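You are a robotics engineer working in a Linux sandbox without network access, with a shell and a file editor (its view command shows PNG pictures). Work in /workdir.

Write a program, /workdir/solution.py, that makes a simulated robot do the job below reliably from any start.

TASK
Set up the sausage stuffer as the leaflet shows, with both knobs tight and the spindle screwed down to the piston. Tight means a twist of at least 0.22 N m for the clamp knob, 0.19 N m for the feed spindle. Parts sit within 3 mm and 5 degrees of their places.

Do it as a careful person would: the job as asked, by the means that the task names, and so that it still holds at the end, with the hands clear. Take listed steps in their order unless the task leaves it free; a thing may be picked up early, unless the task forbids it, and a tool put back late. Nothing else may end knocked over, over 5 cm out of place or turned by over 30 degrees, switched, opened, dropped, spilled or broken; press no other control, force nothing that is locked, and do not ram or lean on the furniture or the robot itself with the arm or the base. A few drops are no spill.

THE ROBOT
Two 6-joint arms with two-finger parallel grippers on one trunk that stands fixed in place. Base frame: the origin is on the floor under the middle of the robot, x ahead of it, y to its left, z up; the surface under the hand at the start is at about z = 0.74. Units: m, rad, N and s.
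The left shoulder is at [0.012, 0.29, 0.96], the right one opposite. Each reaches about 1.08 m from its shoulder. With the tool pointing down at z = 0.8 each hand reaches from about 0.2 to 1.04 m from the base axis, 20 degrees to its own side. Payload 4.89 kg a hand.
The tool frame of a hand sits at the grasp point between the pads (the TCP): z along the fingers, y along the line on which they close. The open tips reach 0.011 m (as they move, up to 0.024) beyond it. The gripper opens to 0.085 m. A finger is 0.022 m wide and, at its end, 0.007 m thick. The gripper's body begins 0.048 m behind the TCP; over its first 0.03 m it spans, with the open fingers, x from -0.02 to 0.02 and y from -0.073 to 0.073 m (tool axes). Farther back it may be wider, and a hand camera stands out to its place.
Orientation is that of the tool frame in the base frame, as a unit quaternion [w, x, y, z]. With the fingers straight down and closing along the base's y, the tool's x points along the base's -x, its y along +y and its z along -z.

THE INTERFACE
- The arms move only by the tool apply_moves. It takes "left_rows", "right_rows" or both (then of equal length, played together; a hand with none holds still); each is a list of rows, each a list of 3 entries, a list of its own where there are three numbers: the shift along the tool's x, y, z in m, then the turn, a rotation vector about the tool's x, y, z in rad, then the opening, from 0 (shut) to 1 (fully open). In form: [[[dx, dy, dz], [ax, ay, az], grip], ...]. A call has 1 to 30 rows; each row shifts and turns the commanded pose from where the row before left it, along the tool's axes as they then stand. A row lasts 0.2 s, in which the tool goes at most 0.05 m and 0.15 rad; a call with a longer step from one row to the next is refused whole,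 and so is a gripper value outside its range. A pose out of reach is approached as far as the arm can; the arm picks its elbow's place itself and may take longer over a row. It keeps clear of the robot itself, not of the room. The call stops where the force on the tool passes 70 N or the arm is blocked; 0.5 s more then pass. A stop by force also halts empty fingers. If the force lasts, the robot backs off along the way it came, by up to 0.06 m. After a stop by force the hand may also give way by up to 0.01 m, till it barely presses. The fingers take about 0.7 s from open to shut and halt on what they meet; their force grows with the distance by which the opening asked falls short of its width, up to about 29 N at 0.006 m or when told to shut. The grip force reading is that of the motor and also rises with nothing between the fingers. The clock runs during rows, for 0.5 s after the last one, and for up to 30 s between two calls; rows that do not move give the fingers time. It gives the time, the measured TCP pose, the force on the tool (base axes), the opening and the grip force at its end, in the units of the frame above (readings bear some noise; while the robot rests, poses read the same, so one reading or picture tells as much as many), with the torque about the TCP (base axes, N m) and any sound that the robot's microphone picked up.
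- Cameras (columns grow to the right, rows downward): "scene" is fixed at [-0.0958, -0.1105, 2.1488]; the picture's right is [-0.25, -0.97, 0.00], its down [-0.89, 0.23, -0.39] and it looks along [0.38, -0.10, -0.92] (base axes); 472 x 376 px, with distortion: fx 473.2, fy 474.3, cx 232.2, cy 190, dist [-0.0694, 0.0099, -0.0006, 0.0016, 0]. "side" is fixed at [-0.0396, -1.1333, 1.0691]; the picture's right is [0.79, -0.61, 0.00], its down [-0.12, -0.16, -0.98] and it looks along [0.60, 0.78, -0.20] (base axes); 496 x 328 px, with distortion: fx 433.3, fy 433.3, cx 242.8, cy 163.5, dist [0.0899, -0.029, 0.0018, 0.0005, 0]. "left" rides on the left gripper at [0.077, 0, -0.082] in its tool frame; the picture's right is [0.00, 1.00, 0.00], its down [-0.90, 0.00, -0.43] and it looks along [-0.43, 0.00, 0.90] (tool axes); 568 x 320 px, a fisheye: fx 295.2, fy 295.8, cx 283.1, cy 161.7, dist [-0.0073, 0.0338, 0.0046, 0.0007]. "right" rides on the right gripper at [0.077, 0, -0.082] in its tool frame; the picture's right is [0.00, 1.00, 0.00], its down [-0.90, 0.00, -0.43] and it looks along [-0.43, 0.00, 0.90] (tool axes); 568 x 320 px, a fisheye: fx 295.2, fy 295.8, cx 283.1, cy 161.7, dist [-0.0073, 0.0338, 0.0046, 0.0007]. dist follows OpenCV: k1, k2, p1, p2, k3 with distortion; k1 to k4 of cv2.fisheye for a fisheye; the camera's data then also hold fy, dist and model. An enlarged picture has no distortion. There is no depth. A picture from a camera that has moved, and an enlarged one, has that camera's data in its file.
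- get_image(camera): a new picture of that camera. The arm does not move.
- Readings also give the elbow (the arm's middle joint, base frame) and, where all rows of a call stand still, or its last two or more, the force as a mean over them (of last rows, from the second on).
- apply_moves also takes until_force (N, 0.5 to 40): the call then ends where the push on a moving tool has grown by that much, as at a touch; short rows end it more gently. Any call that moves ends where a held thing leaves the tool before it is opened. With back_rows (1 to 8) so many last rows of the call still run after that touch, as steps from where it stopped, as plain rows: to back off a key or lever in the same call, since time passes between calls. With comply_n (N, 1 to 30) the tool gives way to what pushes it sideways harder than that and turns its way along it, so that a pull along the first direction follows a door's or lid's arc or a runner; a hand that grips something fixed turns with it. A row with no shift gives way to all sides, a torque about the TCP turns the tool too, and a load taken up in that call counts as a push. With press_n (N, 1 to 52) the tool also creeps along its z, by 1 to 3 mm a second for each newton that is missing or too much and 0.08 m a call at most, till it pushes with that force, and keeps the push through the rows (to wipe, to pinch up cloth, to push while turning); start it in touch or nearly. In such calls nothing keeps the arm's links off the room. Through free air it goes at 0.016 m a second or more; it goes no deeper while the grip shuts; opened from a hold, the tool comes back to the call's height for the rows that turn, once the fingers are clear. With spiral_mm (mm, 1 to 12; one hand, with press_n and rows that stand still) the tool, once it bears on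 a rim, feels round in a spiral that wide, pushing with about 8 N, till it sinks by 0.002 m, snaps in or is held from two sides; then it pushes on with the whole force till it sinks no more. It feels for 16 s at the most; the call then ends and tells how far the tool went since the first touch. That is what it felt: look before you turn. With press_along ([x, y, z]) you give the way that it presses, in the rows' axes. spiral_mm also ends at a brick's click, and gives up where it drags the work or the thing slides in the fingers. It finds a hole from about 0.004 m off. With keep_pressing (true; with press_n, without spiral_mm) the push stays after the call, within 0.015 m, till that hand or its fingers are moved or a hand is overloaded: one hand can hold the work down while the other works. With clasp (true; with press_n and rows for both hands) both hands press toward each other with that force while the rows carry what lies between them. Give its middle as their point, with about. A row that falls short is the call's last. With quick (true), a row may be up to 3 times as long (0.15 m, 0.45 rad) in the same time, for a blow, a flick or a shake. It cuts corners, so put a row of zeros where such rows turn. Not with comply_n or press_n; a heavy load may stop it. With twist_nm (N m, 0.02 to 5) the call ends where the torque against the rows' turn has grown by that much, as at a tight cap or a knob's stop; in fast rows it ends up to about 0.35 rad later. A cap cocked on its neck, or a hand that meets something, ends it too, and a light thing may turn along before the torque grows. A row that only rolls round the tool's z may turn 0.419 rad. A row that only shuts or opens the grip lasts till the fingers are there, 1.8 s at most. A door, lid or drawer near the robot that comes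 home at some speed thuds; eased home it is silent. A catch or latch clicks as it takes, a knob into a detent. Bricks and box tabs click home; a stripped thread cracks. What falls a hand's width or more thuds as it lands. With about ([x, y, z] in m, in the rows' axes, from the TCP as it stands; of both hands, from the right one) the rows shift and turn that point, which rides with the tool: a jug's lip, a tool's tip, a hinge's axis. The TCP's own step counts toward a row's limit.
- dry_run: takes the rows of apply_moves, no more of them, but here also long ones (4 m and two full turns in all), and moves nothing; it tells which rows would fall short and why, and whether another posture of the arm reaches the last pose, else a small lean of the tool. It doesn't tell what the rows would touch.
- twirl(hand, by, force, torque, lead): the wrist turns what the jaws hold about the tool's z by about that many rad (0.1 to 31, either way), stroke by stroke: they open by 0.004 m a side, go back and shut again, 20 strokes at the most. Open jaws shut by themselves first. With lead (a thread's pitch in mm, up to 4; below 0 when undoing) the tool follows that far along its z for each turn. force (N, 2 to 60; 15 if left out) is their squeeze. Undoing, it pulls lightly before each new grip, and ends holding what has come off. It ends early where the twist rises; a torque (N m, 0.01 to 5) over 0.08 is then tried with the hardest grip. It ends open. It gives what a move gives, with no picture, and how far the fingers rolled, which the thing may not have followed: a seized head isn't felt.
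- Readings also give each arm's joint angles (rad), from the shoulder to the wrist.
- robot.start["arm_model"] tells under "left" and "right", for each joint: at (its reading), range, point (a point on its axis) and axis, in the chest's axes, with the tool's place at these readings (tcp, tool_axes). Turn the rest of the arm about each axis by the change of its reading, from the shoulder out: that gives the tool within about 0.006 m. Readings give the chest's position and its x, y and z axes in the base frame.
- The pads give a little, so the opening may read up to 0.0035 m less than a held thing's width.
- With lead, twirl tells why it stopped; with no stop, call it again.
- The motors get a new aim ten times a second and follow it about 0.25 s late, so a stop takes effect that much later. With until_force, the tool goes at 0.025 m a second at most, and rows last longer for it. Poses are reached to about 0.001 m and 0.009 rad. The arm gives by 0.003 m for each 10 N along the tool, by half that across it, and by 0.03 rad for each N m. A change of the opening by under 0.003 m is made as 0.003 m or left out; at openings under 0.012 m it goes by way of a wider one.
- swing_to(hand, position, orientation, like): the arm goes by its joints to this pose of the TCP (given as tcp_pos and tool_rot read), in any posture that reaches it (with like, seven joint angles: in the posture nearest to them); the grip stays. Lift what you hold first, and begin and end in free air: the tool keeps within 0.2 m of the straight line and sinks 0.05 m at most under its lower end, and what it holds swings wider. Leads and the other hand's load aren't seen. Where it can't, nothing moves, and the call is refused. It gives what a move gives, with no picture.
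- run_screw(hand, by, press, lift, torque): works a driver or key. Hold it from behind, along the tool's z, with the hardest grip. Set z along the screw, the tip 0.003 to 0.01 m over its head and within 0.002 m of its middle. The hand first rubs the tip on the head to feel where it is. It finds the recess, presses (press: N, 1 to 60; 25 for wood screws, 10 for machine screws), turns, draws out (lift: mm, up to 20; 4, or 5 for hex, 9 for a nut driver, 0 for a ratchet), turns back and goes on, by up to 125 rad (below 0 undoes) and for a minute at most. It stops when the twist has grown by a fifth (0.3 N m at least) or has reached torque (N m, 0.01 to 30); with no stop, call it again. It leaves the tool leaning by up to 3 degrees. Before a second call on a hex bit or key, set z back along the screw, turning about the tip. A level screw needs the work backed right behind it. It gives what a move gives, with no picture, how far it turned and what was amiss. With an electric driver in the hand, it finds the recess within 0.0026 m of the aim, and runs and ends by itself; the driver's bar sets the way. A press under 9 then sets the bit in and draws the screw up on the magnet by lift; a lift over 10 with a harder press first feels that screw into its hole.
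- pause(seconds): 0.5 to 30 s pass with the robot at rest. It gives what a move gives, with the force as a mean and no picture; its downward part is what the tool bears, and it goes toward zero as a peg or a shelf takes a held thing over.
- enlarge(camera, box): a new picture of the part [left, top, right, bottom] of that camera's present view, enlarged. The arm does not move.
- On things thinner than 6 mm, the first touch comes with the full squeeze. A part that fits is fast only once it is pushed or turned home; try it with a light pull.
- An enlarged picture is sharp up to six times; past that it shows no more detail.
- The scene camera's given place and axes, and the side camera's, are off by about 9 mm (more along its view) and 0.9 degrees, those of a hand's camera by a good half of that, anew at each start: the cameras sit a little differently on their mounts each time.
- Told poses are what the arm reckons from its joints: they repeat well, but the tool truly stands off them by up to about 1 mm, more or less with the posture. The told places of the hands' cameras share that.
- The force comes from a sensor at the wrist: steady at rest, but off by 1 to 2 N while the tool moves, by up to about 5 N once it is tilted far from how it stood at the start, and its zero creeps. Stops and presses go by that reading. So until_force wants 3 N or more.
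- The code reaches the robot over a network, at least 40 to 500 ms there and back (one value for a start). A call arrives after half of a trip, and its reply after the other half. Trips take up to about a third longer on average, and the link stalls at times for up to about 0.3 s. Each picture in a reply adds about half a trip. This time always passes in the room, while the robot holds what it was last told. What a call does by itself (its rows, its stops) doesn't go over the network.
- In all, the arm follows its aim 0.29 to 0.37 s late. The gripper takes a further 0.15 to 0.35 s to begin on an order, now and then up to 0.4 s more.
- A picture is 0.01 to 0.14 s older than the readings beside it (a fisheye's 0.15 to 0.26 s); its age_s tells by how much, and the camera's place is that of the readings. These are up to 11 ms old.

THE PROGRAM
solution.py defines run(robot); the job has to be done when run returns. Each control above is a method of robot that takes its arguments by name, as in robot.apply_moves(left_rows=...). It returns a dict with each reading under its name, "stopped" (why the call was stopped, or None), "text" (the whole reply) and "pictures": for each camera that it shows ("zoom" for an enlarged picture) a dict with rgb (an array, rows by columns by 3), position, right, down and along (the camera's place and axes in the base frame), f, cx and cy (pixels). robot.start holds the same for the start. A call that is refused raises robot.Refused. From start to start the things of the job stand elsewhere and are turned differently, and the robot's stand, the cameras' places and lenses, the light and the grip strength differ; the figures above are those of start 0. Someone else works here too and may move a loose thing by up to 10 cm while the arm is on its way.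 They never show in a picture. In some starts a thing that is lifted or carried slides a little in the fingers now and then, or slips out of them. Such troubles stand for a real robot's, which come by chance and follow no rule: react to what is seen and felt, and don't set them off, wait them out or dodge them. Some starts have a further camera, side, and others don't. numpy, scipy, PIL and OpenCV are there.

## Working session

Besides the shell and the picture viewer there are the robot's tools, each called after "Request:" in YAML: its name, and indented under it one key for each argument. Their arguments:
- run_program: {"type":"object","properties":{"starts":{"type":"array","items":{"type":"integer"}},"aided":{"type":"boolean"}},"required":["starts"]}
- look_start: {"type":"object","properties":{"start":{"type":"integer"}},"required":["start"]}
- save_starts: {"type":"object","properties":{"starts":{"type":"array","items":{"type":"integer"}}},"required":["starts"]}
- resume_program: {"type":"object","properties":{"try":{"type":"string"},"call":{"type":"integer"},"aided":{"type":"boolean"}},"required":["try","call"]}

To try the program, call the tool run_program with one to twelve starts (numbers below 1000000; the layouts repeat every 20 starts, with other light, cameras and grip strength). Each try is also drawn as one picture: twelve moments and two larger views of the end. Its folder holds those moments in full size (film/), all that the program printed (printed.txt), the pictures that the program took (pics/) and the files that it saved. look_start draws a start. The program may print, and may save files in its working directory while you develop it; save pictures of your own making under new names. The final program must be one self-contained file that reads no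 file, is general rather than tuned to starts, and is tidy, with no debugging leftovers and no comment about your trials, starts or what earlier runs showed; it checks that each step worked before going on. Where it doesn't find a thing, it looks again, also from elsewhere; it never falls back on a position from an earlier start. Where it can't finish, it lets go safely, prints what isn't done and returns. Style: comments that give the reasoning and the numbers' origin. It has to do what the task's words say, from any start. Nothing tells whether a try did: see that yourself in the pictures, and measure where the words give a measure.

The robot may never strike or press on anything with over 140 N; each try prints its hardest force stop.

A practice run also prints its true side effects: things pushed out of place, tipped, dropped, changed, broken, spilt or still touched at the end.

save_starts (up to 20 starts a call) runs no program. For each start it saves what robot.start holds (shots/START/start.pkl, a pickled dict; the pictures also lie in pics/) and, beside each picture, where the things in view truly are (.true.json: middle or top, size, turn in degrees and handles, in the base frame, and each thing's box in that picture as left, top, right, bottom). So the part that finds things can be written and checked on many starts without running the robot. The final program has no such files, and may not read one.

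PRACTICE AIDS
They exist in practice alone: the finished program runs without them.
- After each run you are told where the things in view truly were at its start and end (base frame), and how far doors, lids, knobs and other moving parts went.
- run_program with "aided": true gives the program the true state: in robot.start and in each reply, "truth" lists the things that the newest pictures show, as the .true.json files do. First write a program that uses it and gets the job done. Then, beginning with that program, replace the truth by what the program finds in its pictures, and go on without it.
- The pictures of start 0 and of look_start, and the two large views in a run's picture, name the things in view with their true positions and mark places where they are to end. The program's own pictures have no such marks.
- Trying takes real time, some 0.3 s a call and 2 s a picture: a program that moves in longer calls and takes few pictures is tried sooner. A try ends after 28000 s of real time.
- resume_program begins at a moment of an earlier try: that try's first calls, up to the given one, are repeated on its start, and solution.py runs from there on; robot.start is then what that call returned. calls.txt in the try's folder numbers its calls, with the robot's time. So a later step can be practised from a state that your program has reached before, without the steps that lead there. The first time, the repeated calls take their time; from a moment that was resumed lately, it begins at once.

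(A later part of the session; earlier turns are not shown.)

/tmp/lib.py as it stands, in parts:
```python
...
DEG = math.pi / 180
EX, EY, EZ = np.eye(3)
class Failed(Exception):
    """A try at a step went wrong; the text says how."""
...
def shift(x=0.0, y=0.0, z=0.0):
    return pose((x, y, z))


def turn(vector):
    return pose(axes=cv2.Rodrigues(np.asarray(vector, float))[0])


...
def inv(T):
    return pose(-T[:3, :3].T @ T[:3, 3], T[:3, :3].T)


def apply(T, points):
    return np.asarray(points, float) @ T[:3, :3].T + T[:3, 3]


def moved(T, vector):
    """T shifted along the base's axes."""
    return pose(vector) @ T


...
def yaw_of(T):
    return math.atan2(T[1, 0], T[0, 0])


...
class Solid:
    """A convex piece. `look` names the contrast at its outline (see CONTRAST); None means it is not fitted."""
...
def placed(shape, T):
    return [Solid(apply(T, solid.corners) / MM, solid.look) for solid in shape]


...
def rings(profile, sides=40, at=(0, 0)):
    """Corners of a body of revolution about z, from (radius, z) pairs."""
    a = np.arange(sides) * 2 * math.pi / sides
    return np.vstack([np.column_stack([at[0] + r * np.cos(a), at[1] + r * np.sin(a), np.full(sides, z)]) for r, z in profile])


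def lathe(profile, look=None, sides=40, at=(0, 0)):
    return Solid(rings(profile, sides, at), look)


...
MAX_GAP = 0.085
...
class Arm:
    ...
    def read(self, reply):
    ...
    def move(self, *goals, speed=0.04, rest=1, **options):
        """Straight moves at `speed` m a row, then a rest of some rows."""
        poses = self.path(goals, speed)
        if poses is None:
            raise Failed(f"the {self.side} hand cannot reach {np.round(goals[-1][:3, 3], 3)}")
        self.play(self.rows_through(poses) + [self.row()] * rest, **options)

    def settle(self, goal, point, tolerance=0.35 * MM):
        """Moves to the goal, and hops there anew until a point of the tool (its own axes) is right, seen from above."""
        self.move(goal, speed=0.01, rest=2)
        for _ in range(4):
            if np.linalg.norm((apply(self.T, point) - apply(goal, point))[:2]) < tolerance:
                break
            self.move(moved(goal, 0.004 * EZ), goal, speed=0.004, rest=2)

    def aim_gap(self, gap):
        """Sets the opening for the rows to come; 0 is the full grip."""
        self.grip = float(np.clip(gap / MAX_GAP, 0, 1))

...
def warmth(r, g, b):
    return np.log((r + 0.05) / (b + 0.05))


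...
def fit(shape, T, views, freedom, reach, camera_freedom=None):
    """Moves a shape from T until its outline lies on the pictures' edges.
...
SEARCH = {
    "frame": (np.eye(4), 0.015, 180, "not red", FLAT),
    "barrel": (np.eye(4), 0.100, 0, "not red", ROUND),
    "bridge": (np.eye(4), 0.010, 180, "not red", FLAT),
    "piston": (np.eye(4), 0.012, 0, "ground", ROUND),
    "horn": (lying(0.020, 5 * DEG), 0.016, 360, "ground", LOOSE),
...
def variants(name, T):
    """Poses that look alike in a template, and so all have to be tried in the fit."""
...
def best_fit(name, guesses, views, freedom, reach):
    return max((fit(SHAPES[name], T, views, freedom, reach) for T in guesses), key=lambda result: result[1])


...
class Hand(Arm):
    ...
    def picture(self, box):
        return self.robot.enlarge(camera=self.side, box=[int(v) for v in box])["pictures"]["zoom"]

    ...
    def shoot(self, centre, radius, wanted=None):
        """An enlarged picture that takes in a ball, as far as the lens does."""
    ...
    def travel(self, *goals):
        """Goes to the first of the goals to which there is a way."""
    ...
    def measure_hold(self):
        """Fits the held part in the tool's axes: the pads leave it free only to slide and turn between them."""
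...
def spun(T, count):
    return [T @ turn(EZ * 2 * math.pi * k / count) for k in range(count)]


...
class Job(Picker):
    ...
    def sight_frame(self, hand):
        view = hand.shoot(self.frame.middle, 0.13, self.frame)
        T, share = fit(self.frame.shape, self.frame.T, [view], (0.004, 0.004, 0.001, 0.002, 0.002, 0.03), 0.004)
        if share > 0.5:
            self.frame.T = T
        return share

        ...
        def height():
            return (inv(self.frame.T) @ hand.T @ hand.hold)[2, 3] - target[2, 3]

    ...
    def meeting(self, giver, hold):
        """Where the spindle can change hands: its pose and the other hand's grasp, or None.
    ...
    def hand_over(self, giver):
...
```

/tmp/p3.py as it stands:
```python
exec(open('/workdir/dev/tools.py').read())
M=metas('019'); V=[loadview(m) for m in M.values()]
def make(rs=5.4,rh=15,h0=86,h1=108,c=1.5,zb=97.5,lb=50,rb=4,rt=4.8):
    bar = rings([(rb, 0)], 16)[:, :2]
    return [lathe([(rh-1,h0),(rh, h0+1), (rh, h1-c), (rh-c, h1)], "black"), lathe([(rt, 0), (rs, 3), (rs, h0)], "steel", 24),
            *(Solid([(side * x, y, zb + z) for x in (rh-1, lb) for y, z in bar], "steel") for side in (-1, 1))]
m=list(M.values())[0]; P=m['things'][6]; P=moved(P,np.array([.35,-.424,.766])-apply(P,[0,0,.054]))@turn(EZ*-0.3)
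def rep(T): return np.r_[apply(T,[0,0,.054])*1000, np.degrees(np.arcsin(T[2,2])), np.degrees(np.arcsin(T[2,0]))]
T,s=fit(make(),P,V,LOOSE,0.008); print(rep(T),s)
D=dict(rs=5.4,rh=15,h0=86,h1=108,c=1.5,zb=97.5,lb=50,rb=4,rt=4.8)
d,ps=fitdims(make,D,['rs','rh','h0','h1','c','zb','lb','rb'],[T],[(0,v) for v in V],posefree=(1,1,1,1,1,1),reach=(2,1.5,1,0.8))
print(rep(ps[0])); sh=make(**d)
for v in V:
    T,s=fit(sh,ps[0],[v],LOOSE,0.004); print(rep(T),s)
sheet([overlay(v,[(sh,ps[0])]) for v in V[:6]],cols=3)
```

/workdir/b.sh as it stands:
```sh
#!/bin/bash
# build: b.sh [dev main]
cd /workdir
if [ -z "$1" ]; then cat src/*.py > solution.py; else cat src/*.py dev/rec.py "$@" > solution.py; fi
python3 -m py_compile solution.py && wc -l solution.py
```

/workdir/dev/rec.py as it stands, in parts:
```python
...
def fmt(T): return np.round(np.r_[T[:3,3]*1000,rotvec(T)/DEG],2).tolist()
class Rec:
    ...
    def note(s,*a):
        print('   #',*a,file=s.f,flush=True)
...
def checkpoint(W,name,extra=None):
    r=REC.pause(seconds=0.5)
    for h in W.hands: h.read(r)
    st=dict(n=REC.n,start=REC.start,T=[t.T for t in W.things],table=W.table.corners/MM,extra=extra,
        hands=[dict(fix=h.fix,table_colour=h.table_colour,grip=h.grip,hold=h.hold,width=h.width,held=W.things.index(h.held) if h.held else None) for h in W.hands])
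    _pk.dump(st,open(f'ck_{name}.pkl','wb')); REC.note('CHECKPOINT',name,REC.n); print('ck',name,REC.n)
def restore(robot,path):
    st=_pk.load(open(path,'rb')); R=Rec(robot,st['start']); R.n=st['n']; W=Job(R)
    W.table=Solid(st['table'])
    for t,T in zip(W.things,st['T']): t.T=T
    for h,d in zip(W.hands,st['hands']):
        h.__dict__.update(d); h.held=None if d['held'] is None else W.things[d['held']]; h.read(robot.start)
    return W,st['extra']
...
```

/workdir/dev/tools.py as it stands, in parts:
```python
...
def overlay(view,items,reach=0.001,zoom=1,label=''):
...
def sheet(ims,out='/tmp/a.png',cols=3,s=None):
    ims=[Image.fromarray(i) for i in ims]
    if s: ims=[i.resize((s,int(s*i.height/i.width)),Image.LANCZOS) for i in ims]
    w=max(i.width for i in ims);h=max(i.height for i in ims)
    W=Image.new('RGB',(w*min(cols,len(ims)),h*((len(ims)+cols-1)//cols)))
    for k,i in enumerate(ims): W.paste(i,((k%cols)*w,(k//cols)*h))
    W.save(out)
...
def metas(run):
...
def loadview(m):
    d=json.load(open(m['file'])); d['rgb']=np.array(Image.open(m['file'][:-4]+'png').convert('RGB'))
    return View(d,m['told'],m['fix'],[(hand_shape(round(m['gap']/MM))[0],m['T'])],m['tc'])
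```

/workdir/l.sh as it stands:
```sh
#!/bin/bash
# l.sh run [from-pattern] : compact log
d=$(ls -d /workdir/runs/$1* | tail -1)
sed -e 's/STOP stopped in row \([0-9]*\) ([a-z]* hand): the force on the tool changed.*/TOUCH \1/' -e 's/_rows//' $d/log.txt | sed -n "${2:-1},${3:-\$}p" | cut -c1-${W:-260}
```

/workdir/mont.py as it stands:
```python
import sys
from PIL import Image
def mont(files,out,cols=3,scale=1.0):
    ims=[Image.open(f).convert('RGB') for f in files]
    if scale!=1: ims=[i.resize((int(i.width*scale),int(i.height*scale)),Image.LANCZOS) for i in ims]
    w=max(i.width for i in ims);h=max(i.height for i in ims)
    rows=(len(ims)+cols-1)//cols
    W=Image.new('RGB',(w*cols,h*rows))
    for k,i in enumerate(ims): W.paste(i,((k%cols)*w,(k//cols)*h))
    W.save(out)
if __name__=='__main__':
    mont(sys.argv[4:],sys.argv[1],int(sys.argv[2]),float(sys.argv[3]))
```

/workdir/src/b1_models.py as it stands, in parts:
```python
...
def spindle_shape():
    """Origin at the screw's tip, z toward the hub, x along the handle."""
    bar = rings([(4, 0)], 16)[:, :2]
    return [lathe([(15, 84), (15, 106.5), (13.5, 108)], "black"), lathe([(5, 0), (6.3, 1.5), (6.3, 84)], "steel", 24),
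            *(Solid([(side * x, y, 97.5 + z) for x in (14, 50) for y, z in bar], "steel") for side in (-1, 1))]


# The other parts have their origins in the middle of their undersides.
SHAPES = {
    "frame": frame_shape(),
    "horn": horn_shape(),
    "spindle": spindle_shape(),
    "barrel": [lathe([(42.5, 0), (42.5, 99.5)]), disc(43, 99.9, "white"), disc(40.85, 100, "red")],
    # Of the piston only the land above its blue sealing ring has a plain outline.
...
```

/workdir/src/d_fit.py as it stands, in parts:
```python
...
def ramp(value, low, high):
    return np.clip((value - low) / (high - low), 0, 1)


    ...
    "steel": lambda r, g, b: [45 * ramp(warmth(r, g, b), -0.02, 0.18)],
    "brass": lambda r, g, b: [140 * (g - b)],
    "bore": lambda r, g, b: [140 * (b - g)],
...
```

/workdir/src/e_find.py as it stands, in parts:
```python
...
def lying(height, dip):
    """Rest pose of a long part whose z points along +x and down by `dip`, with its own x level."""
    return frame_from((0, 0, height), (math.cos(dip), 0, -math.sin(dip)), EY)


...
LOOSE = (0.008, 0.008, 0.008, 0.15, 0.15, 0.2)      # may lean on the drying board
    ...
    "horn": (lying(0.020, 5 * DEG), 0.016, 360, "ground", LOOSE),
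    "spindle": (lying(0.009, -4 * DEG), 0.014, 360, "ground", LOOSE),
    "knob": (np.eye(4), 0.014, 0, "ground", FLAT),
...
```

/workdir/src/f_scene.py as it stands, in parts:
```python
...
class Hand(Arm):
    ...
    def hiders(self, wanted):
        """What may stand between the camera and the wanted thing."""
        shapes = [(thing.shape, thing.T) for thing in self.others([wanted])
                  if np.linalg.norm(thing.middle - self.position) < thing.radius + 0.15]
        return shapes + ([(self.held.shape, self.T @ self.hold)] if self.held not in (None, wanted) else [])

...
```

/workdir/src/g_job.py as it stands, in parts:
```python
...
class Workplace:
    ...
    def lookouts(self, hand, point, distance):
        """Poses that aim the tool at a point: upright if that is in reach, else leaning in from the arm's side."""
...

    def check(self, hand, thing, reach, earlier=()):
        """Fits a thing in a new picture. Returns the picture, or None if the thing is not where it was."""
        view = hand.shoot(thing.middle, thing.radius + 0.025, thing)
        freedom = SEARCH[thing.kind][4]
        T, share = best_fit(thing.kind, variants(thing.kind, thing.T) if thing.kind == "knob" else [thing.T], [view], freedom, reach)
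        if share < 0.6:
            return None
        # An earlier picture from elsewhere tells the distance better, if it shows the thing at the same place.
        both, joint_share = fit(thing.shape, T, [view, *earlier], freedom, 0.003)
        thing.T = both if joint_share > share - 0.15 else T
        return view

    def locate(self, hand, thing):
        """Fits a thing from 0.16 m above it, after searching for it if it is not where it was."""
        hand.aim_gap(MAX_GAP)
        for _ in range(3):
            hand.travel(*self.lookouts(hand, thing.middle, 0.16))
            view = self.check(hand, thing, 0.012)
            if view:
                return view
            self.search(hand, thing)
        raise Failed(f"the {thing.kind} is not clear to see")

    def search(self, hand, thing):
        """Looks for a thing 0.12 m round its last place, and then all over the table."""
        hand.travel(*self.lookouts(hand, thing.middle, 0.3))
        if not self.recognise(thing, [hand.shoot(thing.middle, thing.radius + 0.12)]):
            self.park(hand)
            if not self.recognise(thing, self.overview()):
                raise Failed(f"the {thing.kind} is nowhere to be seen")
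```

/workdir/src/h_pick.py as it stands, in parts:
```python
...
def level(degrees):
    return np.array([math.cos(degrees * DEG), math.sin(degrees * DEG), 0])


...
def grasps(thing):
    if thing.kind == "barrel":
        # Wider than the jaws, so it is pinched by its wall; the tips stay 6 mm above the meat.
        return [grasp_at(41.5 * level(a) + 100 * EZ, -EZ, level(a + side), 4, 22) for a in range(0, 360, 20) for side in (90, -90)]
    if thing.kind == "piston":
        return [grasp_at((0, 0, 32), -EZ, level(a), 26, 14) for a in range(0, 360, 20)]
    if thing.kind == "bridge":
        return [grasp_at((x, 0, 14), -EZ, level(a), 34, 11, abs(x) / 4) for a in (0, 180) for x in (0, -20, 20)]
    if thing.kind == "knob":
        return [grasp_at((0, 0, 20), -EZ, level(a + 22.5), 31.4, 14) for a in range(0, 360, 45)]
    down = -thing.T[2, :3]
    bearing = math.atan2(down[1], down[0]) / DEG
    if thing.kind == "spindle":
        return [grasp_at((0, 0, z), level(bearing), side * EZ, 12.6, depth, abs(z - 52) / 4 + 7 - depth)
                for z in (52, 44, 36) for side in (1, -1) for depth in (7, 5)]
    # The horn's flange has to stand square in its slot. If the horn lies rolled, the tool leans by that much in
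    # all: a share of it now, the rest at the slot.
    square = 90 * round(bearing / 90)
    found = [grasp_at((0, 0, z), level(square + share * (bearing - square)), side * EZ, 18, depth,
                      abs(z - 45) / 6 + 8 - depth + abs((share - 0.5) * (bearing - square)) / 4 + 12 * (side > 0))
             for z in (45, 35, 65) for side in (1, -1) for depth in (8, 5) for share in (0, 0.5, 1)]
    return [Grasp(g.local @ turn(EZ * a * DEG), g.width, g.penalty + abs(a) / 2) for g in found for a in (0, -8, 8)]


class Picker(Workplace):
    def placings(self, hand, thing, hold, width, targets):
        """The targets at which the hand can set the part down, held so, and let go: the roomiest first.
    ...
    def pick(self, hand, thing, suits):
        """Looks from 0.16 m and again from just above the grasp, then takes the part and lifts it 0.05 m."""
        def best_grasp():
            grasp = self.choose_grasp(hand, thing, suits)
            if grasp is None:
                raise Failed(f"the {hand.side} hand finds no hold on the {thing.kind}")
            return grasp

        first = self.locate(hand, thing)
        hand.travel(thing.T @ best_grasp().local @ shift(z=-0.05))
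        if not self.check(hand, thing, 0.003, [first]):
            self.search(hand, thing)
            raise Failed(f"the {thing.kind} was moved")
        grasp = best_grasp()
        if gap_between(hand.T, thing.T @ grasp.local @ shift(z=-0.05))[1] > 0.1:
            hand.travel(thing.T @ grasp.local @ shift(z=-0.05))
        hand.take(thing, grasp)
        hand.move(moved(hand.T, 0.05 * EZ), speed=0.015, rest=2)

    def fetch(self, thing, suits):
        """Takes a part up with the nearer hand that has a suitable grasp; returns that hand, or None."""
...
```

View /tmp/a.png

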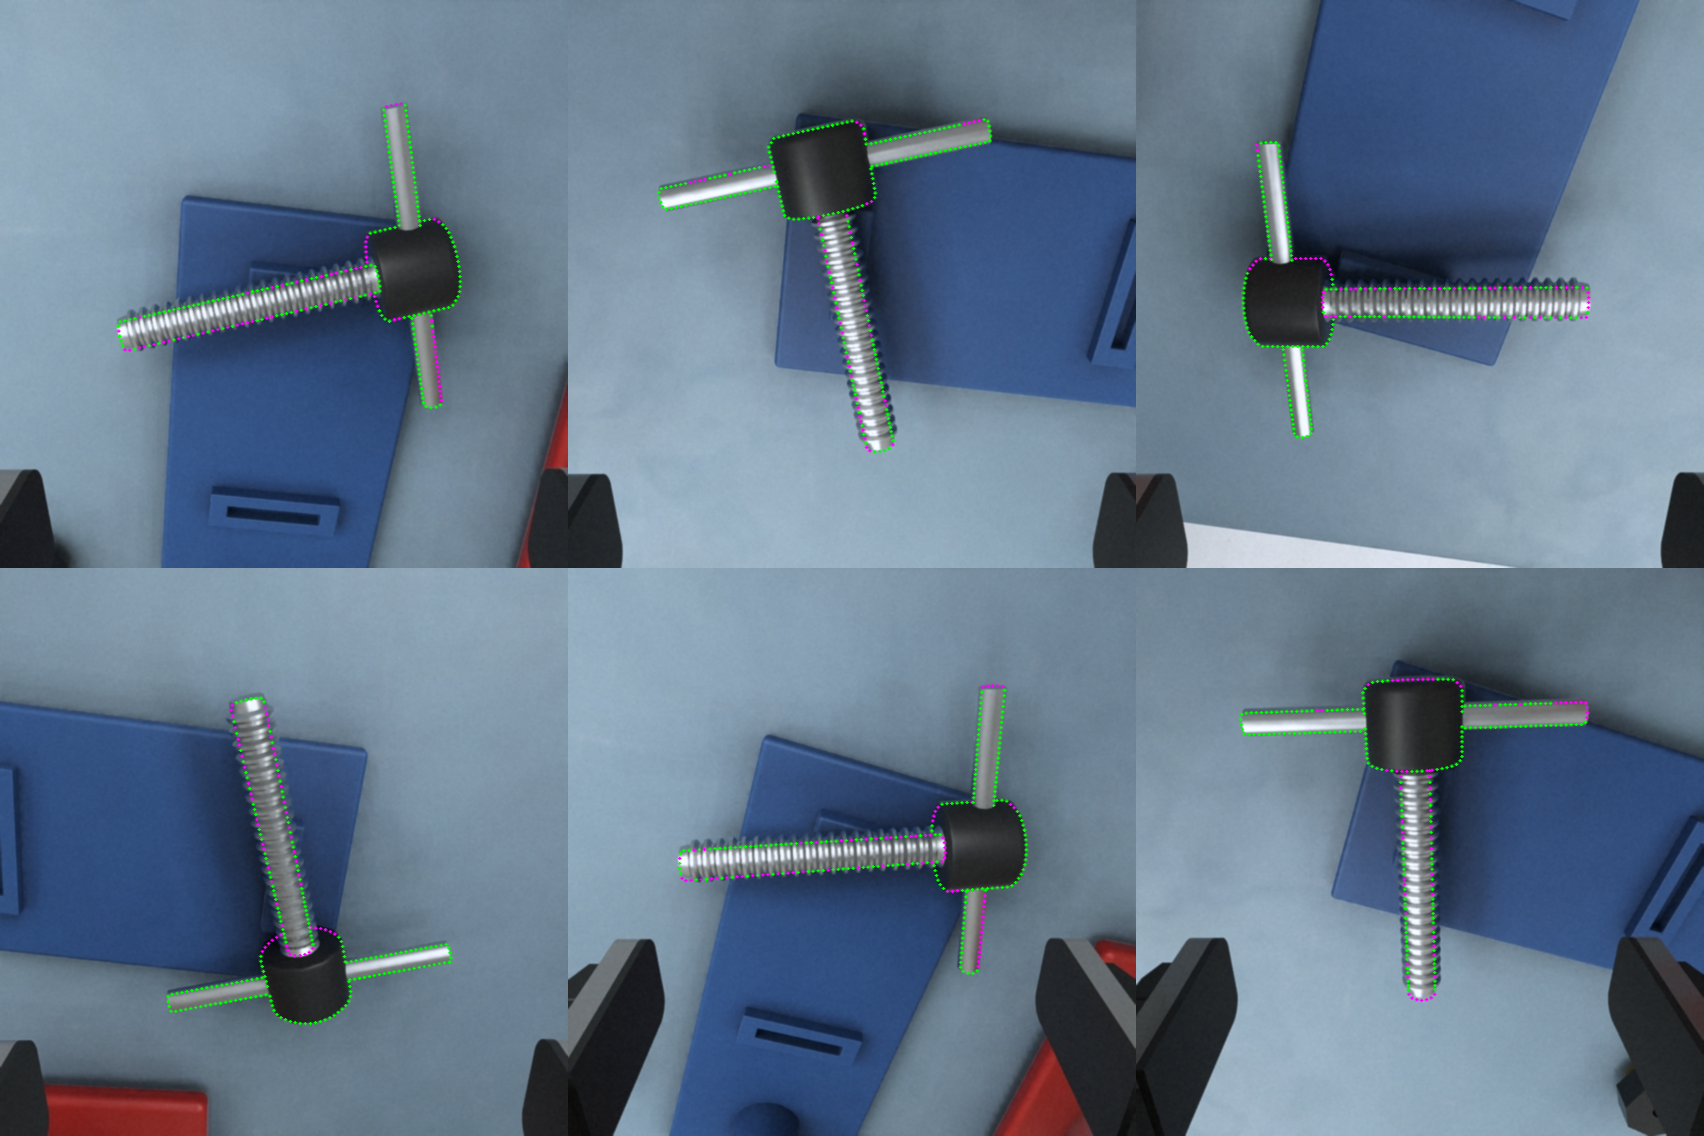

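```bash
cd /workdir && python3 - <<'E'
def sub(path,a,b,cnt=1):
    s=open(path).read(); assert a in s,(path,a); open(path,'w').write(s.replace(a,b,cnt))
sub('/workdir/src/b1_models.py','''    """Origin at the screw's tip, z toward the hub, x along the handle."""
    bar = rings([(4, 0)], 16)[:, :2]
    return [lathe([(15, 84), (15, 106.5), (13.5, 108)], "black"), lathe([(5, 0), (6.3, 1.5), (6.3, 84)], "steel", 24),
            *(Solid([(side * x, y, 97.5 + z) for x in (14, 50) for y, z in bar], "steel") for side in (-1, 1))]
''','''    """Origin at the screw's tip, z toward the hub, x along the handle.

    Steel mirrors the table at its outline, so the screw (7 mm over the crests) and the handle look thinner than they are.
    """
    bar = rings([(3.3, 0)], 16)[:, :2]
    return [lathe([(13.5, 84.3), (14.5, 85.3), (14.5, 106), (12.8, 107.8)], "black"), lathe([(4.6, 0.6), (4.6, 84.3)], "steel", 24),
            *(Solid([(side * x, y, 97.2 + z) for x in (13.5, 50) for y, z in bar], "steel") for side in (-1, 1))]
''')
sub('/workdir/src/f_scene.py','''                  if np.linalg.norm(thing.middle - self.position) < thing.radius + 0.15]''','''                  if thing.kind != "board" and np.linalg.norm(thing.middle - self.position) < thing.radius + 0.15]''')
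sub('/workdir/src/h_pick.py','level(bearing), side * EZ, 12.6, depth, abs(z - 52) / 4 + 7 - depth)','level(bearing), side * EZ, 13, depth, abs(z - 52) / 4 + 7 - depth)')
sub('/workdir/src/e_find.py','lying(0.009, -4 * DEG)','lying(0.007, -6 * DEG)')
E
cat >> /tmp/p3.py <<'E'
print('single view from survey pose')
for v in V:
    T,s=fit(SHAPES['spindle'],m['things'][6],[v],LOOSE,0.012); print(rep(T),s,end=' ')
    T,s=fit(SHAPES['spindle'],T,[v],LOOSE,0.005); print(rep(T),s)
E
python3 /tmp/p3.py | tail -9
```

```text
single view from survey pose
[ 351.329 -423.446  762.619   -2.315    0.502] 0.7945736434108527 [ 350.878 -423.68   763.942   -3.587   -0.909] 0.823076923076923
[ 349.464 -425.191  762.336   -3.533    3.622] 0.8294573643410853 [ 349.65  -424.704  765.459   -4.814    1.762] 0.8490566037735849
[ 346.729 -423.28   760.413   -5.614    1.745] 0.8611111111111112 [ 349.046 -424.134  765.861   -5.094   -0.481] 0.8488372093023255
[ 349.965 -422.49   758.475    3.189    0.227] 0.8353413654618473 [ 349.915 -422.551  759.156    2.287    0.031] 0.8273092369477911
[ 351.355 -422.947  763.44    -3.552   -0.217] 0.7905138339920948 [ 350.815 -422.952  764.519   -5.216   -1.691] 0.796078431372549
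[ 349.925 -424.775  760.042    2.38     1.757] 0.7351778656126482 [ 350.018 -424.828  764.862   -5.018    2.783] 0.8160919540229885
[ 350.319 -423.381  759.033    4.508    0.977] 0.6571428571428571 [ 350.35  -423.433  758.872    4.927    1.035] 0.6326530612244898
[ 348.92  -425.588  760.739    0.933    1.947] 0.6869918699186992 [ 349.35  -424.993  765.572   -4.325    0.891] 0.7874015748031497
```

```bash
cd /workdir && cat >> /tmp/p3.py <<'E'
print('pairs')
for i,j in ((0,1),(1,2),(2,3),(3,0),(3,6),(1,7),(0,4),(3,5),(6,4)):
    T,s=fit(SHAPES['spindle'],m['things'][6],[V[i]],LOOSE,0.012)
    T,s=fit(SHAPES['spindle'],T,[V[j]],LOOSE,0.008); print(i,j,rep(T),round(s,2),end=' ')
    T,s=fit(SHAPES['spindle'],T,[V[j],V[i]],LOOSE,0.006); print(rep(T),round(s,2))
E
python3 /tmp/p3.py | tail -9
```

```text
0 1 [ 349.655 -424.7    765.482   -4.784    1.468] 0.85 [ 349.766 -424.357  767.268   -4.656   -0.517] 0.81
1 2 [ 349.065 -424.151  765.896   -5.034   -0.508] 0.84 [ 349.682 -424.374  767.327   -5.009   -0.598] 0.85
2 3 [ 349.816 -422.983  762.778   -1.766   -0.363] 0.83 [ 349.753 -424.317  767.506   -4.963   -0.79 ] 0.83
3 0 [ 351.216 -423.489  762.969   -2.697   -0.375] 0.8 [ 349.937 -424.259  766.752   -4.007   -0.402] 0.82
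3 6 [ 349.344 -418.008  758.196   -2.615   -0.349] 0.68 [ 349.836 -423.11   762.888   -1.496   -0.049] 0.72
1 7 [ 349.356 -424.973  765.634   -4.364    0.905] 0.79 [ 349.531 -424.607  766.191   -4.319    0.332] 0.82
0 4 [ 350.883 -422.974  764.392   -4.964   -1.466] 0.79 [ 350.08  -424.236  766.619   -3.64     0.011] 0.81
3 5 [ 349.96  -424.751  762.338   -0.514    1.375] 0.73 [ 349.905 -424.183  766.529   -3.898   -0.488] 0.81
6 4 [ 351.056 -423.136  764.149   -3.955   -0.598] 0.8 [ 349.68  -423.961  767.171   -5.455   -0.657] 0.71
```

```bash
cd /workdir && python3 - <<'E'
def sub(path,a,b,cnt=1):
    s=open(path).read(); assert a in s,(path,a); open(path,'w').write(s.replace(a,b,cnt))
s=open('/workdir/src/g_job.py').read()
i=s.index('    def check('); j=s.index('    def search(')
s=s[:i]+'''    def check(self, hand, thing, reach, earlier=()):
        """Fits a thing in a new picture. Returns all its pictures so far, or none if it is not where it was."""
        view = hand.shoot(thing.middle, thing.radius + 0.025, thing)
        freedom = SEARCH[thing.kind][4]
        T, share = best_fit(thing.kind, variants(thing.kind, thing.T) if thing.kind == "knob" else [thing.T], [view], freedom, reach)
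        if share < 0.5:
            return []
        thing.T = T
        if earlier:
            # Pictures from elsewhere tell the distance better, provided that they show the thing at the same place.
            T, joint_share = fit(thing.shape, T, [view, *earlier], freedom, reach)
            if joint_share > share - 0.15:
                thing.T = T
                return [view, *earlier]
        return [view]

    def locate(self, hand, thing):
        """Fits a thing from 0.16 m above it, after searching for it if it is not where it was."""
        hand.aim_gap(MAX_GAP)
        for _ in range(3):
            hand.travel(*self.lookouts(hand, thing.middle, 0.16))
            views = self.check(hand, thing, 0.012)
            if views and SEARCH[thing.kind][4] is LOOSE:
                # It may lean on something. A quarter turn moves the camera by 0.11 m, which shows its height.
                hand.move(hand.T @ turn(EZ * math.copysign(90 * DEG, -hand.q[5])), rest=2)
                views = self.check(hand, thing, 0.008, views)
            if views:
                return views
            self.search(hand, thing)
        raise Failed(f"the {thing.kind} is not clear to see")

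'''+s[j:]
open('/workdir/src/g_job.py','w').write(s)
sub('/workdir/src/h_pick.py','''        first = self.locate(hand, thing)''','''        views = self.locate(hand, thing)''')
sub('/workdir/src/h_pick.py','''self.check(hand, thing, 0.003, [first])''','''self.check(hand, thing, 0.004, views)''')
E
cat > dev/m_t3.py <<'E'

def run(robot):
    W,_=restore(robot,'/workdir/runs/015_start0/ck_bridge.pkl'); R=REC
    g=W.fetch(W.spindle,lambda h,g: W.meeting(h,inv(g.local)) is not None)
    R.note(fmt(g.hold)); g.measure_hold(); R.note(fmt(g.hold))
    hand=W.hand_over(g); R.note(fmt(hand.hold)); hand.measure_hold(); R.note(fmt(hand.hold))
    tg=W.placings(hand,W.spindle,hand.hold,hand.width,spun(W.frame.T@shift(z=0.176),18))[0]
    hand.travel(moved(tg@inv(hand.hold),0.012*EZ)); hand.measure_hold(); R.note(fmt(hand.hold))
    seat=inv(W.frame.T)@tg; W.sight_frame(hand)
    hand.settle(moved(W.frame.T@seat@inv(hand.hold),0.0025*EZ),hand.hold[:3,3])
    checkpoint(W,'spindle',seat)
    goal=W.frame.T@seat@inv(hand.hold)
    hand.move(moved(goal,-0.015*EZ),speed=0.0007,until_force=4,rest=0)
    hand.measure_hold(); R.note('in frame',fmt(inv(W.frame.T)@hand.T@hand.hold))
    checkpoint(W,'spindle_in',seat)
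E
./b.sh dev/m_t3.py
```

```text
1413 solution.py
```

Request:
resume_program:
  try: "015_start0"
  call: 190
  aided: true

```text
start 0: the program ran to its end; ended at 425 s after 38 calls; force stops 0; side effects: stuffer spindle is still touched; picture: runs/020_start0/film.png
truly, at the start (base frame, m): stuffer frame middle [0.484, -0.242, 0.834], turned 177.0 degrees; stuffing horn middle [0.328, -0.534, 0.753], turned -136.0 degrees; filled barrel middle [0.449, -0.044, 0.79], turned -145.0 degrees; piston middle [0.674, -0.023, 0.756], turned 47.0 degrees; bridge middle [0.417, 0.116, 0.747], turned 37.0 degrees; clamp knob middle [0.48, -0.534, 0.75], turned 2.0 degrees; clamp knob middle [0.318, -0.238, 0.75], turned -114.0 degrees; feed spindle middle [0.35, -0.424, 0.766], turned -168.0 degrees; drying board middle [0.436, -0.427, 0.759], turned -97.0 degrees; leaflet middle [0.74, -0.588, 0.873], turned -92.0 degrees
truly, at the end (base frame, m): stuffer frame middle [0.484, -0.242, 0.834], turned 177.0 degrees; stuffing horn middle [0.491, -0.121, 0.774], turned 177.0 degrees; filled barrel middle [0.483, -0.247, 0.842], turned -171.0 degrees; piston middle [0.482, -0.247, 0.88], turned 24.0 degrees; bridge middle [0.485, -0.248, 0.909], turned -3.0 degrees; clamp knob middle [0.48, -0.534, 0.75], turned 2.0 degrees; clamp knob middle [0.318, -0.238, 0.75], turned -114.0 degrees; feed spindle middle [0.482, -0.247, 0.97], turned 16.0 degrees; drying board middle [0.436, -0.427, 0.759], turned -97.0 degrees
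ck spindle 225
ck spindle_in 228
```

```bash
cd /workdir && W=600 ./l.sh 020 | cut -c1-420; python3 mont.py /tmp/a.png 4 0.7 runs/020_start0/ov/*.jpg
```

```text
192 mv left=20 t=358.2 p=[0.4209,0.281,1.1986] F=[-0.02,0.04,0.06] M=[0.03,0.02,-0.01] gap=0.0456 g=0.1 q6=0.005  
194 mv right=14 t=362.1 p=[0.3428,-0.4276,0.9091] F=[0.17,0.21,0.32] M=[-0.05,0.04,0.02] gap=0.0853 g=0.1 q6=-0.494  
   # fit 195 check 0.79 d [-6.37, 16.06, 2.6, 1.75, 0.85, -10.54]
196 mv right=17 t=366.7 p=[0.3429,-0.4277,0.9092] F=[-0.22,0.37,0.56] M=[-0.07,-0.06,0.01] gap=0.0853 g=0.2 q6=1.073  
   # fit 197 check 0.93 d [2.28, 5.33, -0.81, 2.07, -0.57, 0.03]
   # fit 197 check 0.85 d [-0.14, 1.07, 0.09, -0.05, 0.05, -0.62]
199 mv right=7 t=369.9 p=[0.3528,-0.4365,0.8355] F=[-0.9,0.04,0.62] M=[-0.03,-0.11,0.0] gap=0.0853 g=0.1 q6=0.894  
   # fit 200 check 0.83 d [-0.19, -0.94, 0.06, 0.33, 0.11, 0.76]
   # fit 200 check 0.85 d [0.14, 0.69, -0.01, -0.28, -0.1, -0.65]
201 mv right=5 t=372.3 p=[0.3521,-0.4381,0.8249] F=[0.21,0.4,0.46] M=[-0.08,0.04,-0.02] gap=0.0328 g=0.0 q6=0.88  
202 mv right=13 until_force=6 t=375.7 p=[0.3535,-0.4413,0.7848] F=[-0.2,0.0,1.0] M=[0.01,-0.01,0.0] gap=0.0328 g=0.0 q6=0.871  
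203 mv right=3 t=377.7 p=[0.3535,-0.4413,0.7848] F=[0.13,0.1,0.61] M=[0.02,-0.02,-0.01] gap=0.0141 g=29.1 q6=0.862  
204 mv right=9 t=380.3 p=[0.3536,-0.4415,0.8348] F=[-0.51,0.27,-1.23] M=[-0.08,-0.03,-0.02] gap=0.0141 g=28.5 q6=0.862  
   # [-35.47, -0.06, 16.69, -69.24, 68.86, -69.69]
   # fit 205 measure_hold 0.69 d [0.08, 0.04, 0.29, 0.06, 0.6, -0.11]
   # [-35.21, 0.03, 17.36, -69.6, 69.41, -69.45]
207 mv right=25 t=386.9 p=[0.6995,-0.1416,0.9617] F=[0.82,-1.38,0.52] M=[-0.16,0.04,0.14] gap=0.0137 g=28.3 q6=1.511  
   # fit 208 measure_hold 0.65 d [2.19, 0.81, 1.29, 5.29, -5.56, 0.89]
210 mv left=16 t=391.4 p=[0.7009,0.0083,1.0584] F=[-1.4,-0.69,2.89] M=[0.41,-0.24,0.28] gap=0.0496 g=0.1 q6=-0.318  
211 mv left=9 t=394.1 p=[0.7,-0.0387,1.0214] F=[-1.51,-0.6,2.49] M=[0.37,-0.19,0.24] gap=0.0496 g=0.1 q6=-0.213  
212 mv left=13 until_force=6 t=397.5 p=[0.6995,-0.0699,0.9968] F=[-1.9,-0.2,2.6] M=[0.33,-0.24,0.29] gap=0.0496 g=0.0 q6=-0.147  
213 mv left=3 t=399.5 p=[0.6998,-0.0696,0.9966] F=[-0.96,0.05,2.44] M=[0.41,-0.21,0.28] gap=0.0296 g=28.8 q6=-0.147  
214 mv right=3 t=401.3 p=[0.6994,-0.142,0.9617] F=[0.89,-1.51,1.32] M=[-0.01,0.06,0.14] gap=0.0248 g=0.1 q6=1.51  
215 mv right=6 t=403.3 p=[0.6995,-0.1734,0.9935] F=[0.9,-0.4,1.7] M=[-0.14,0.06,0.15] gap=0.0248 g=0.0 q6=1.442  
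217 mv right=19 t=408.1 p=[0.419,-0.5997,1.199] F=[0.28,0.75,0.14] M=[-0.12,0.08,0.0] gap=0.0248 g=0.0 q6=-0.808  
   # [0.21, -0.41, 110.81, 171.67, -54.09, -0.04]
   # fit 218 measure_hold 0.54 d [0.67, 0.44, 0.51, -0.08, 0.42, -6.05]
   # [1.65, 0.12, 111.31, 168.39, -63.01, -0.62]
220 mv left=30 t=415.6 p=[0.4876,-0.2437,1.0578] F=[0.2,0.5,-1.1] M=[-0.07,0.04,-0.01] gap=0.0296 g=28.9 q6=-2.702  
221 mv left=4 t=417.3 p=[0.4838,-0.2464,1.0406] F=[-0.02,-0.27,-1.46] M=[0.01,0.01,0.01] gap=0.0296 g=28.9 q6=-2.742  
   # fit 222 measure_hold 0.6 d [-0.07, -0.14, 0.54, 0.24, -0.03, 0.15]
   # [1.53, -0.48, 111.85, -168.64, 62.85, 0.72]
   # fit 223 sight_frame 0.92 d [0.62, 0.21, 0.44, 0.02, 0.01, -0.08]
224 mv left=3 t=419.5 p=[0.483,-0.2473,1.0305] F=[0.15,-0.31,-1.27] M=[0.0,0.02,-0.01] gap=0.0296 g=29.1 q6=-2.738  
225 pause seconds=0.5 t=420.7 p=[0.4191,-0.5997,1.199] F=[0.07,0.44,0.6] M=[-0.09,0.01,-0.02] gap=0.0248 g=0.0 q6=-0.808  
   # CHECKPOINT spindle 225
226 mv left=28 until_force=4 t=423.2 p=[0.4833,-0.2473,1.0281] F=[0.4,-0.2,0.5] M=[-0.03,0.02,0.0] gap=0.0296 g=28.8 q6=-2.738 TOUCH 9
   # fit 227 measure_hold 0.62 d [-1.15, 0.12, 0.91, 0.16, 1.65, 0.7]
   # in frame [-2.52, 0.94, 174.99, -2.48, 1.24, -160.93]
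228 pause seconds=0.5 t=424.8 p=[0.4191,-0.5997,1.199] F=[0.01,0.42,0.63] M=[-0.04,0.03,-0.02] gap=0.0248 g=0.1 q6=-0.808  
   # CHECKPOINT spindle_in 228
```

View /tmp/a.png

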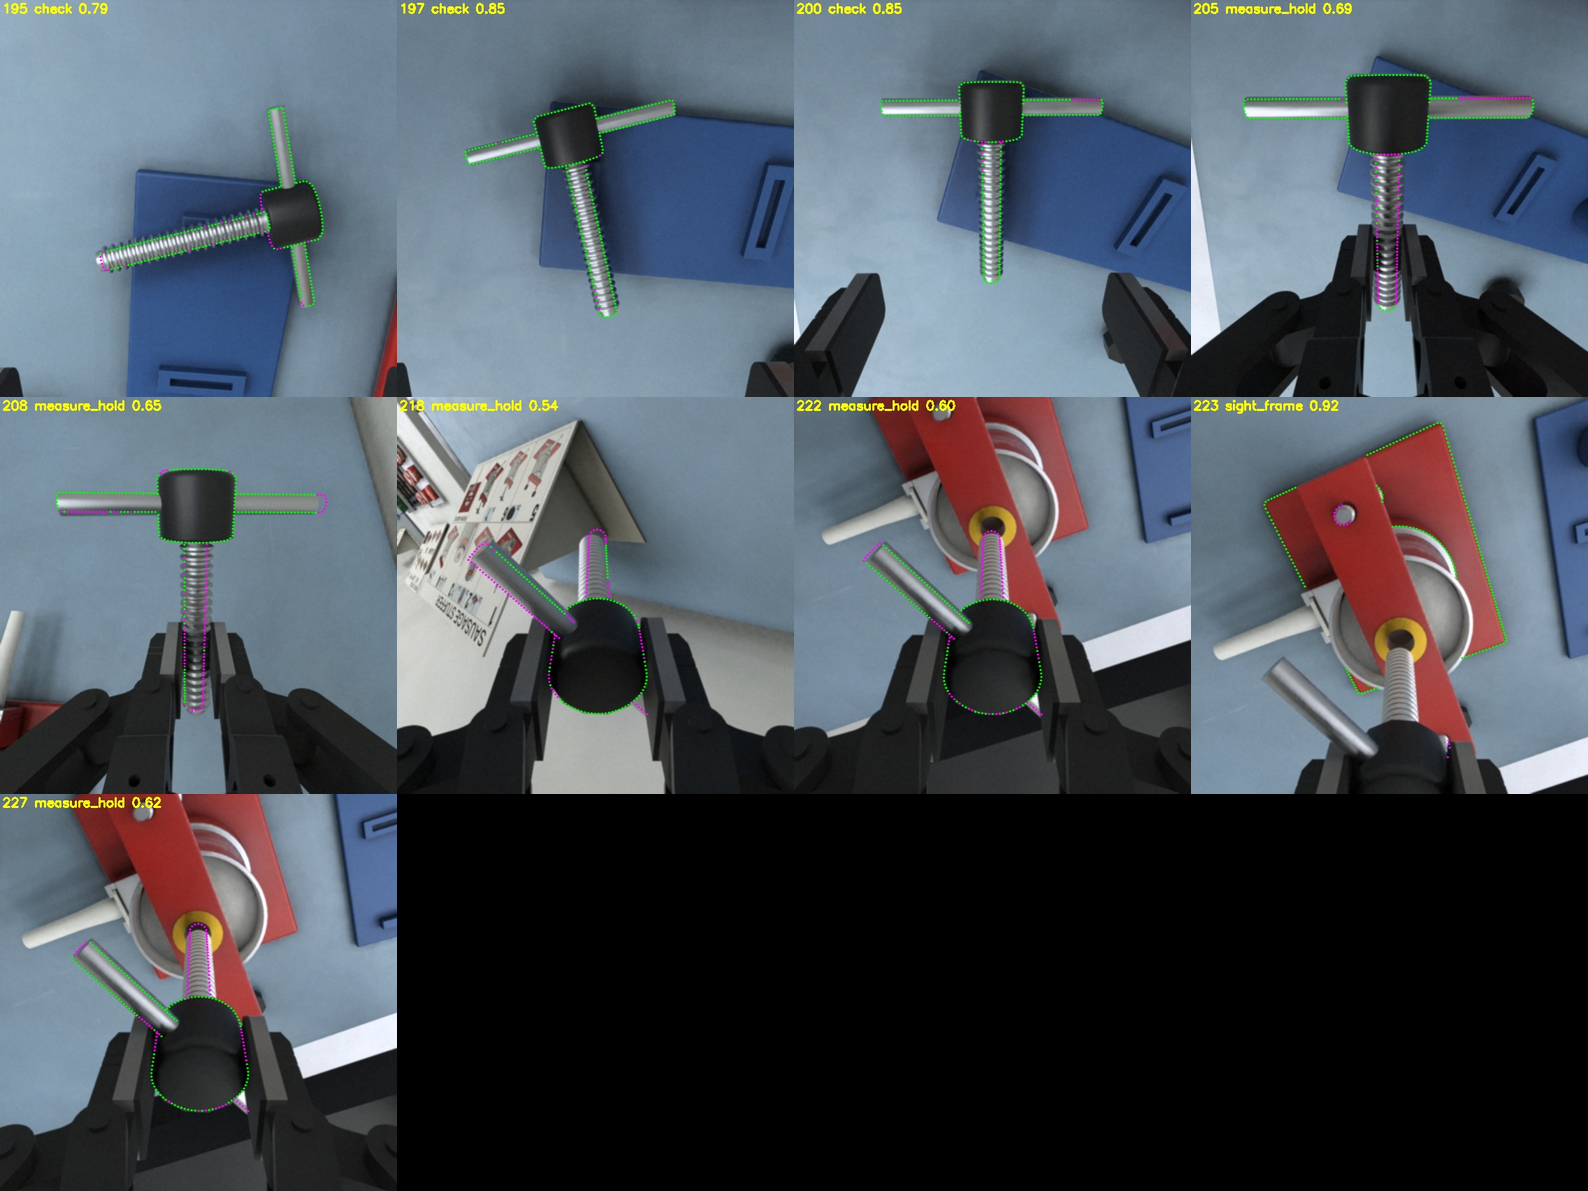

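```bash
cd /workdir && cat > /tmp/p4.py <<'E'
exec(open('/workdir/dev/tools.py').read())
M=metas('020'); ims=[]
for n,b in ((218,(210,160,350,300)),(222,(210,140,350,280)),(223,(230,310,370,450)),(227,(210,140,350,280))):
    im=Image.open(M[n]['file'][:-4]+'png').convert('RGB').crop(b).resize((420,420),Image.BICUBIC); ims.append(np.array(im))
for n,b in ((218,(210,160,350,300)),(222,(210,140,350,280)),(223,(230,310,370,450)),(227,(210,140,350,280))):
    v=loadview(M[n]); w=warmth(*np.moveaxis(v.rgb[b[1]:b[3],b[0]:b[2]],-1,0))
    ims.append(cv2.resize(cv2.applyColorMap(np.uint8(np.clip((w+0.1)/1.1,0,1)*255),cv2.COLORMAP_TURBO)[...,::-1],(420,420)))
sheet(ims,cols=4)
E
python3 /tmp/p4.py
```

```text
(no output)
```

View /tmp/a.png

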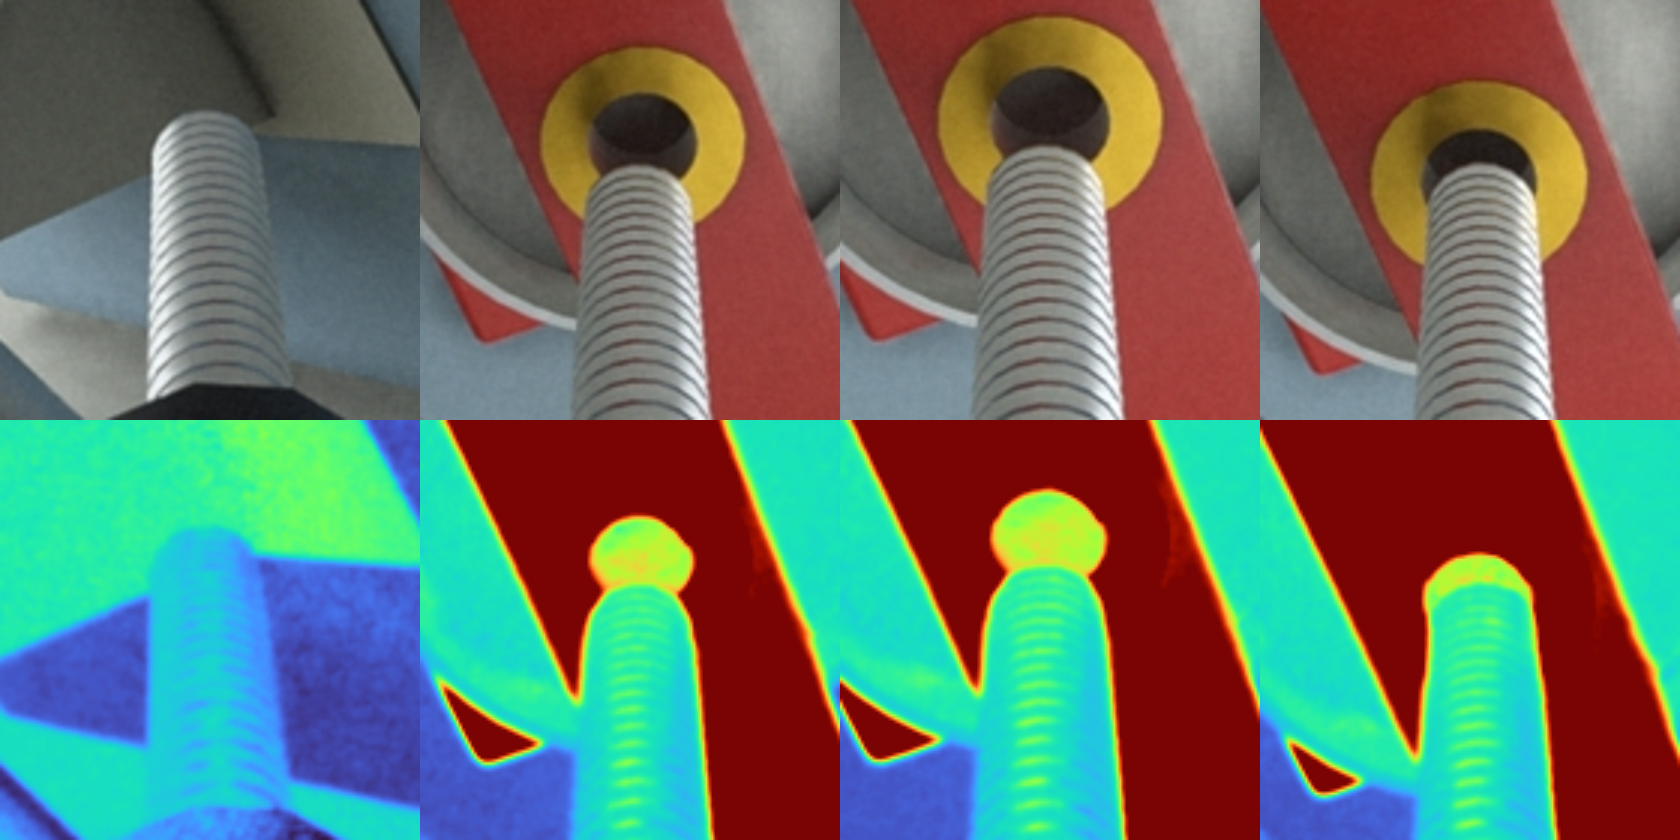

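```bash
cd /workdir && python3 - <<'E'
def sub(path,a,b,cnt=1):
    s=open(path).read(); assert a in s,(path,a); open(path,'w').write(s.replace(a,b,cnt))
sub('/workdir/src/d_fit.py','''    "brass": lambda''','''    "thread": lambda r, g, b: [60 * ramp(b, 0.35, 0.75), -45 * ramp(warmth(r, g, b), 0.3, 0.7)],
    "brass": lambda''')
E
cat > /tmp/p4.py <<'E'
exec(open('/workdir/dev/tools.py').read())
M=metas('020'); ims=[]
def make(rs=6.9,z0=3,rh=14.8,h0=85,h1=108,c=1.7,zb=97.2,lb=50,rb=3.7):
    bar = rings([(rb, 0)], 16)[:, :2]
    return [lathe([(rh-1,h0-1),(rh, h0), (rh, h1-c), (rh-c, h1)], "black"), lathe([(rs, z0), (rs, h0-1)], "thread", 24),
            *(Solid([(side * x, y, zb + z) for x in (rh-1, lb) for y, z in bar], "steel") for side in (-1, 1))]
for n in (218,222,223,227):
    m=M[n]; v=loadview(m); hold=M[218]['hold']; sh=make()
    for k in range(2):
        T,s=fit(placed(sh,hold),m['T'],[v],(0.004,0.002,0.004,0.02,0.1,0.15),0.004); hold=inv(m['T'])@T@hold
        print(n,round(s,2),'tip',hold[:3,3]*1000,'axis',hold[:3,2]/DEG,'hub',apply(hold,[0,0,.097])*1000,'yaw',yaw_of(hold)/DEG,'world',apply(m['T']@hold,[0,0,.054])*1000,'in frame',(inv(m['things'][0])@m['T']@hold)[:3,3]*1000)
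    ims.append(overlay(v,[(sh,m['T']@hold)]))
sheet(ims,cols=2)
E
python3 /tmp/p4.py
```

```text
218 0.56 tip [ -3.297  -2.807 113.1  ] axis [  1.592   1.652 -57.25 ] hub [-0.603 -0.01  16.178] yaw -41.94195943874406 world [ 700.337 -116.601  960.637] in frame [-210.134 -100.842  188.424]
218 0.53 tip [ -3.284  -2.989 113.156] axis [  1.564   1.832 -57.245] hub [-0.636  0.112 16.241] yaw -42.6951162345115 world [ 700.341 -116.659  960.613] in frame [-210.04  -100.697  188.505]
222 0.81 tip [ -1.747   0.1   113.525] axis [  0.523  -0.154 -57.293] hub [-0.861 -0.161 16.529] yaw -41.16511402744488 world [ 481.939 -246.022  981.09 ] in frame [  3.971  -1.253 187.11 ]
222 0.81 tip [ -1.876   0.104 113.824] axis [  0.526  -0.151 -57.293] hub [-0.985 -0.152 16.828] yaw -41.372723381053376 world [ 481.817 -245.976  980.792] in frame [  4.097  -1.296 186.813]
223 0.62 tip [ -1.543   0.029 113.1  ] axis [  0.611  -0.088 -57.292] hub [-0.508 -0.12  16.106] yaw -40.63967293517409 world [ 482.209 -246.133  981.511] in frame [  3.75   -1.245 187.532]
223 0.64 tip [ -1.824  -0.012 113.78 ] axis [  0.553  -0.077 -57.293] hub [-0.887 -0.143 16.784] yaw -40.883757408981374 world [ 481.908 -245.967  980.835] in frame [  4.005  -1.385 186.855]
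227 0.78 tip [ -2.      0.043 114.356] axis [  0.525  -0.065 -57.293] hub [-1.111 -0.068 17.36 ] yaw -41.67569913058736 world [ 481.724 -246.99   967.745] in frame [  2.954  -0.449 173.318]
227 0.78 tip [ -2.041   0.051 114.445] axis [  0.514  -0.072 -57.293] hub [-1.171 -0.071 17.449] yaw -41.724108726993975 world [ 481.676 -246.97   967.656] in frame [  2.995  -0.456 173.229]
```

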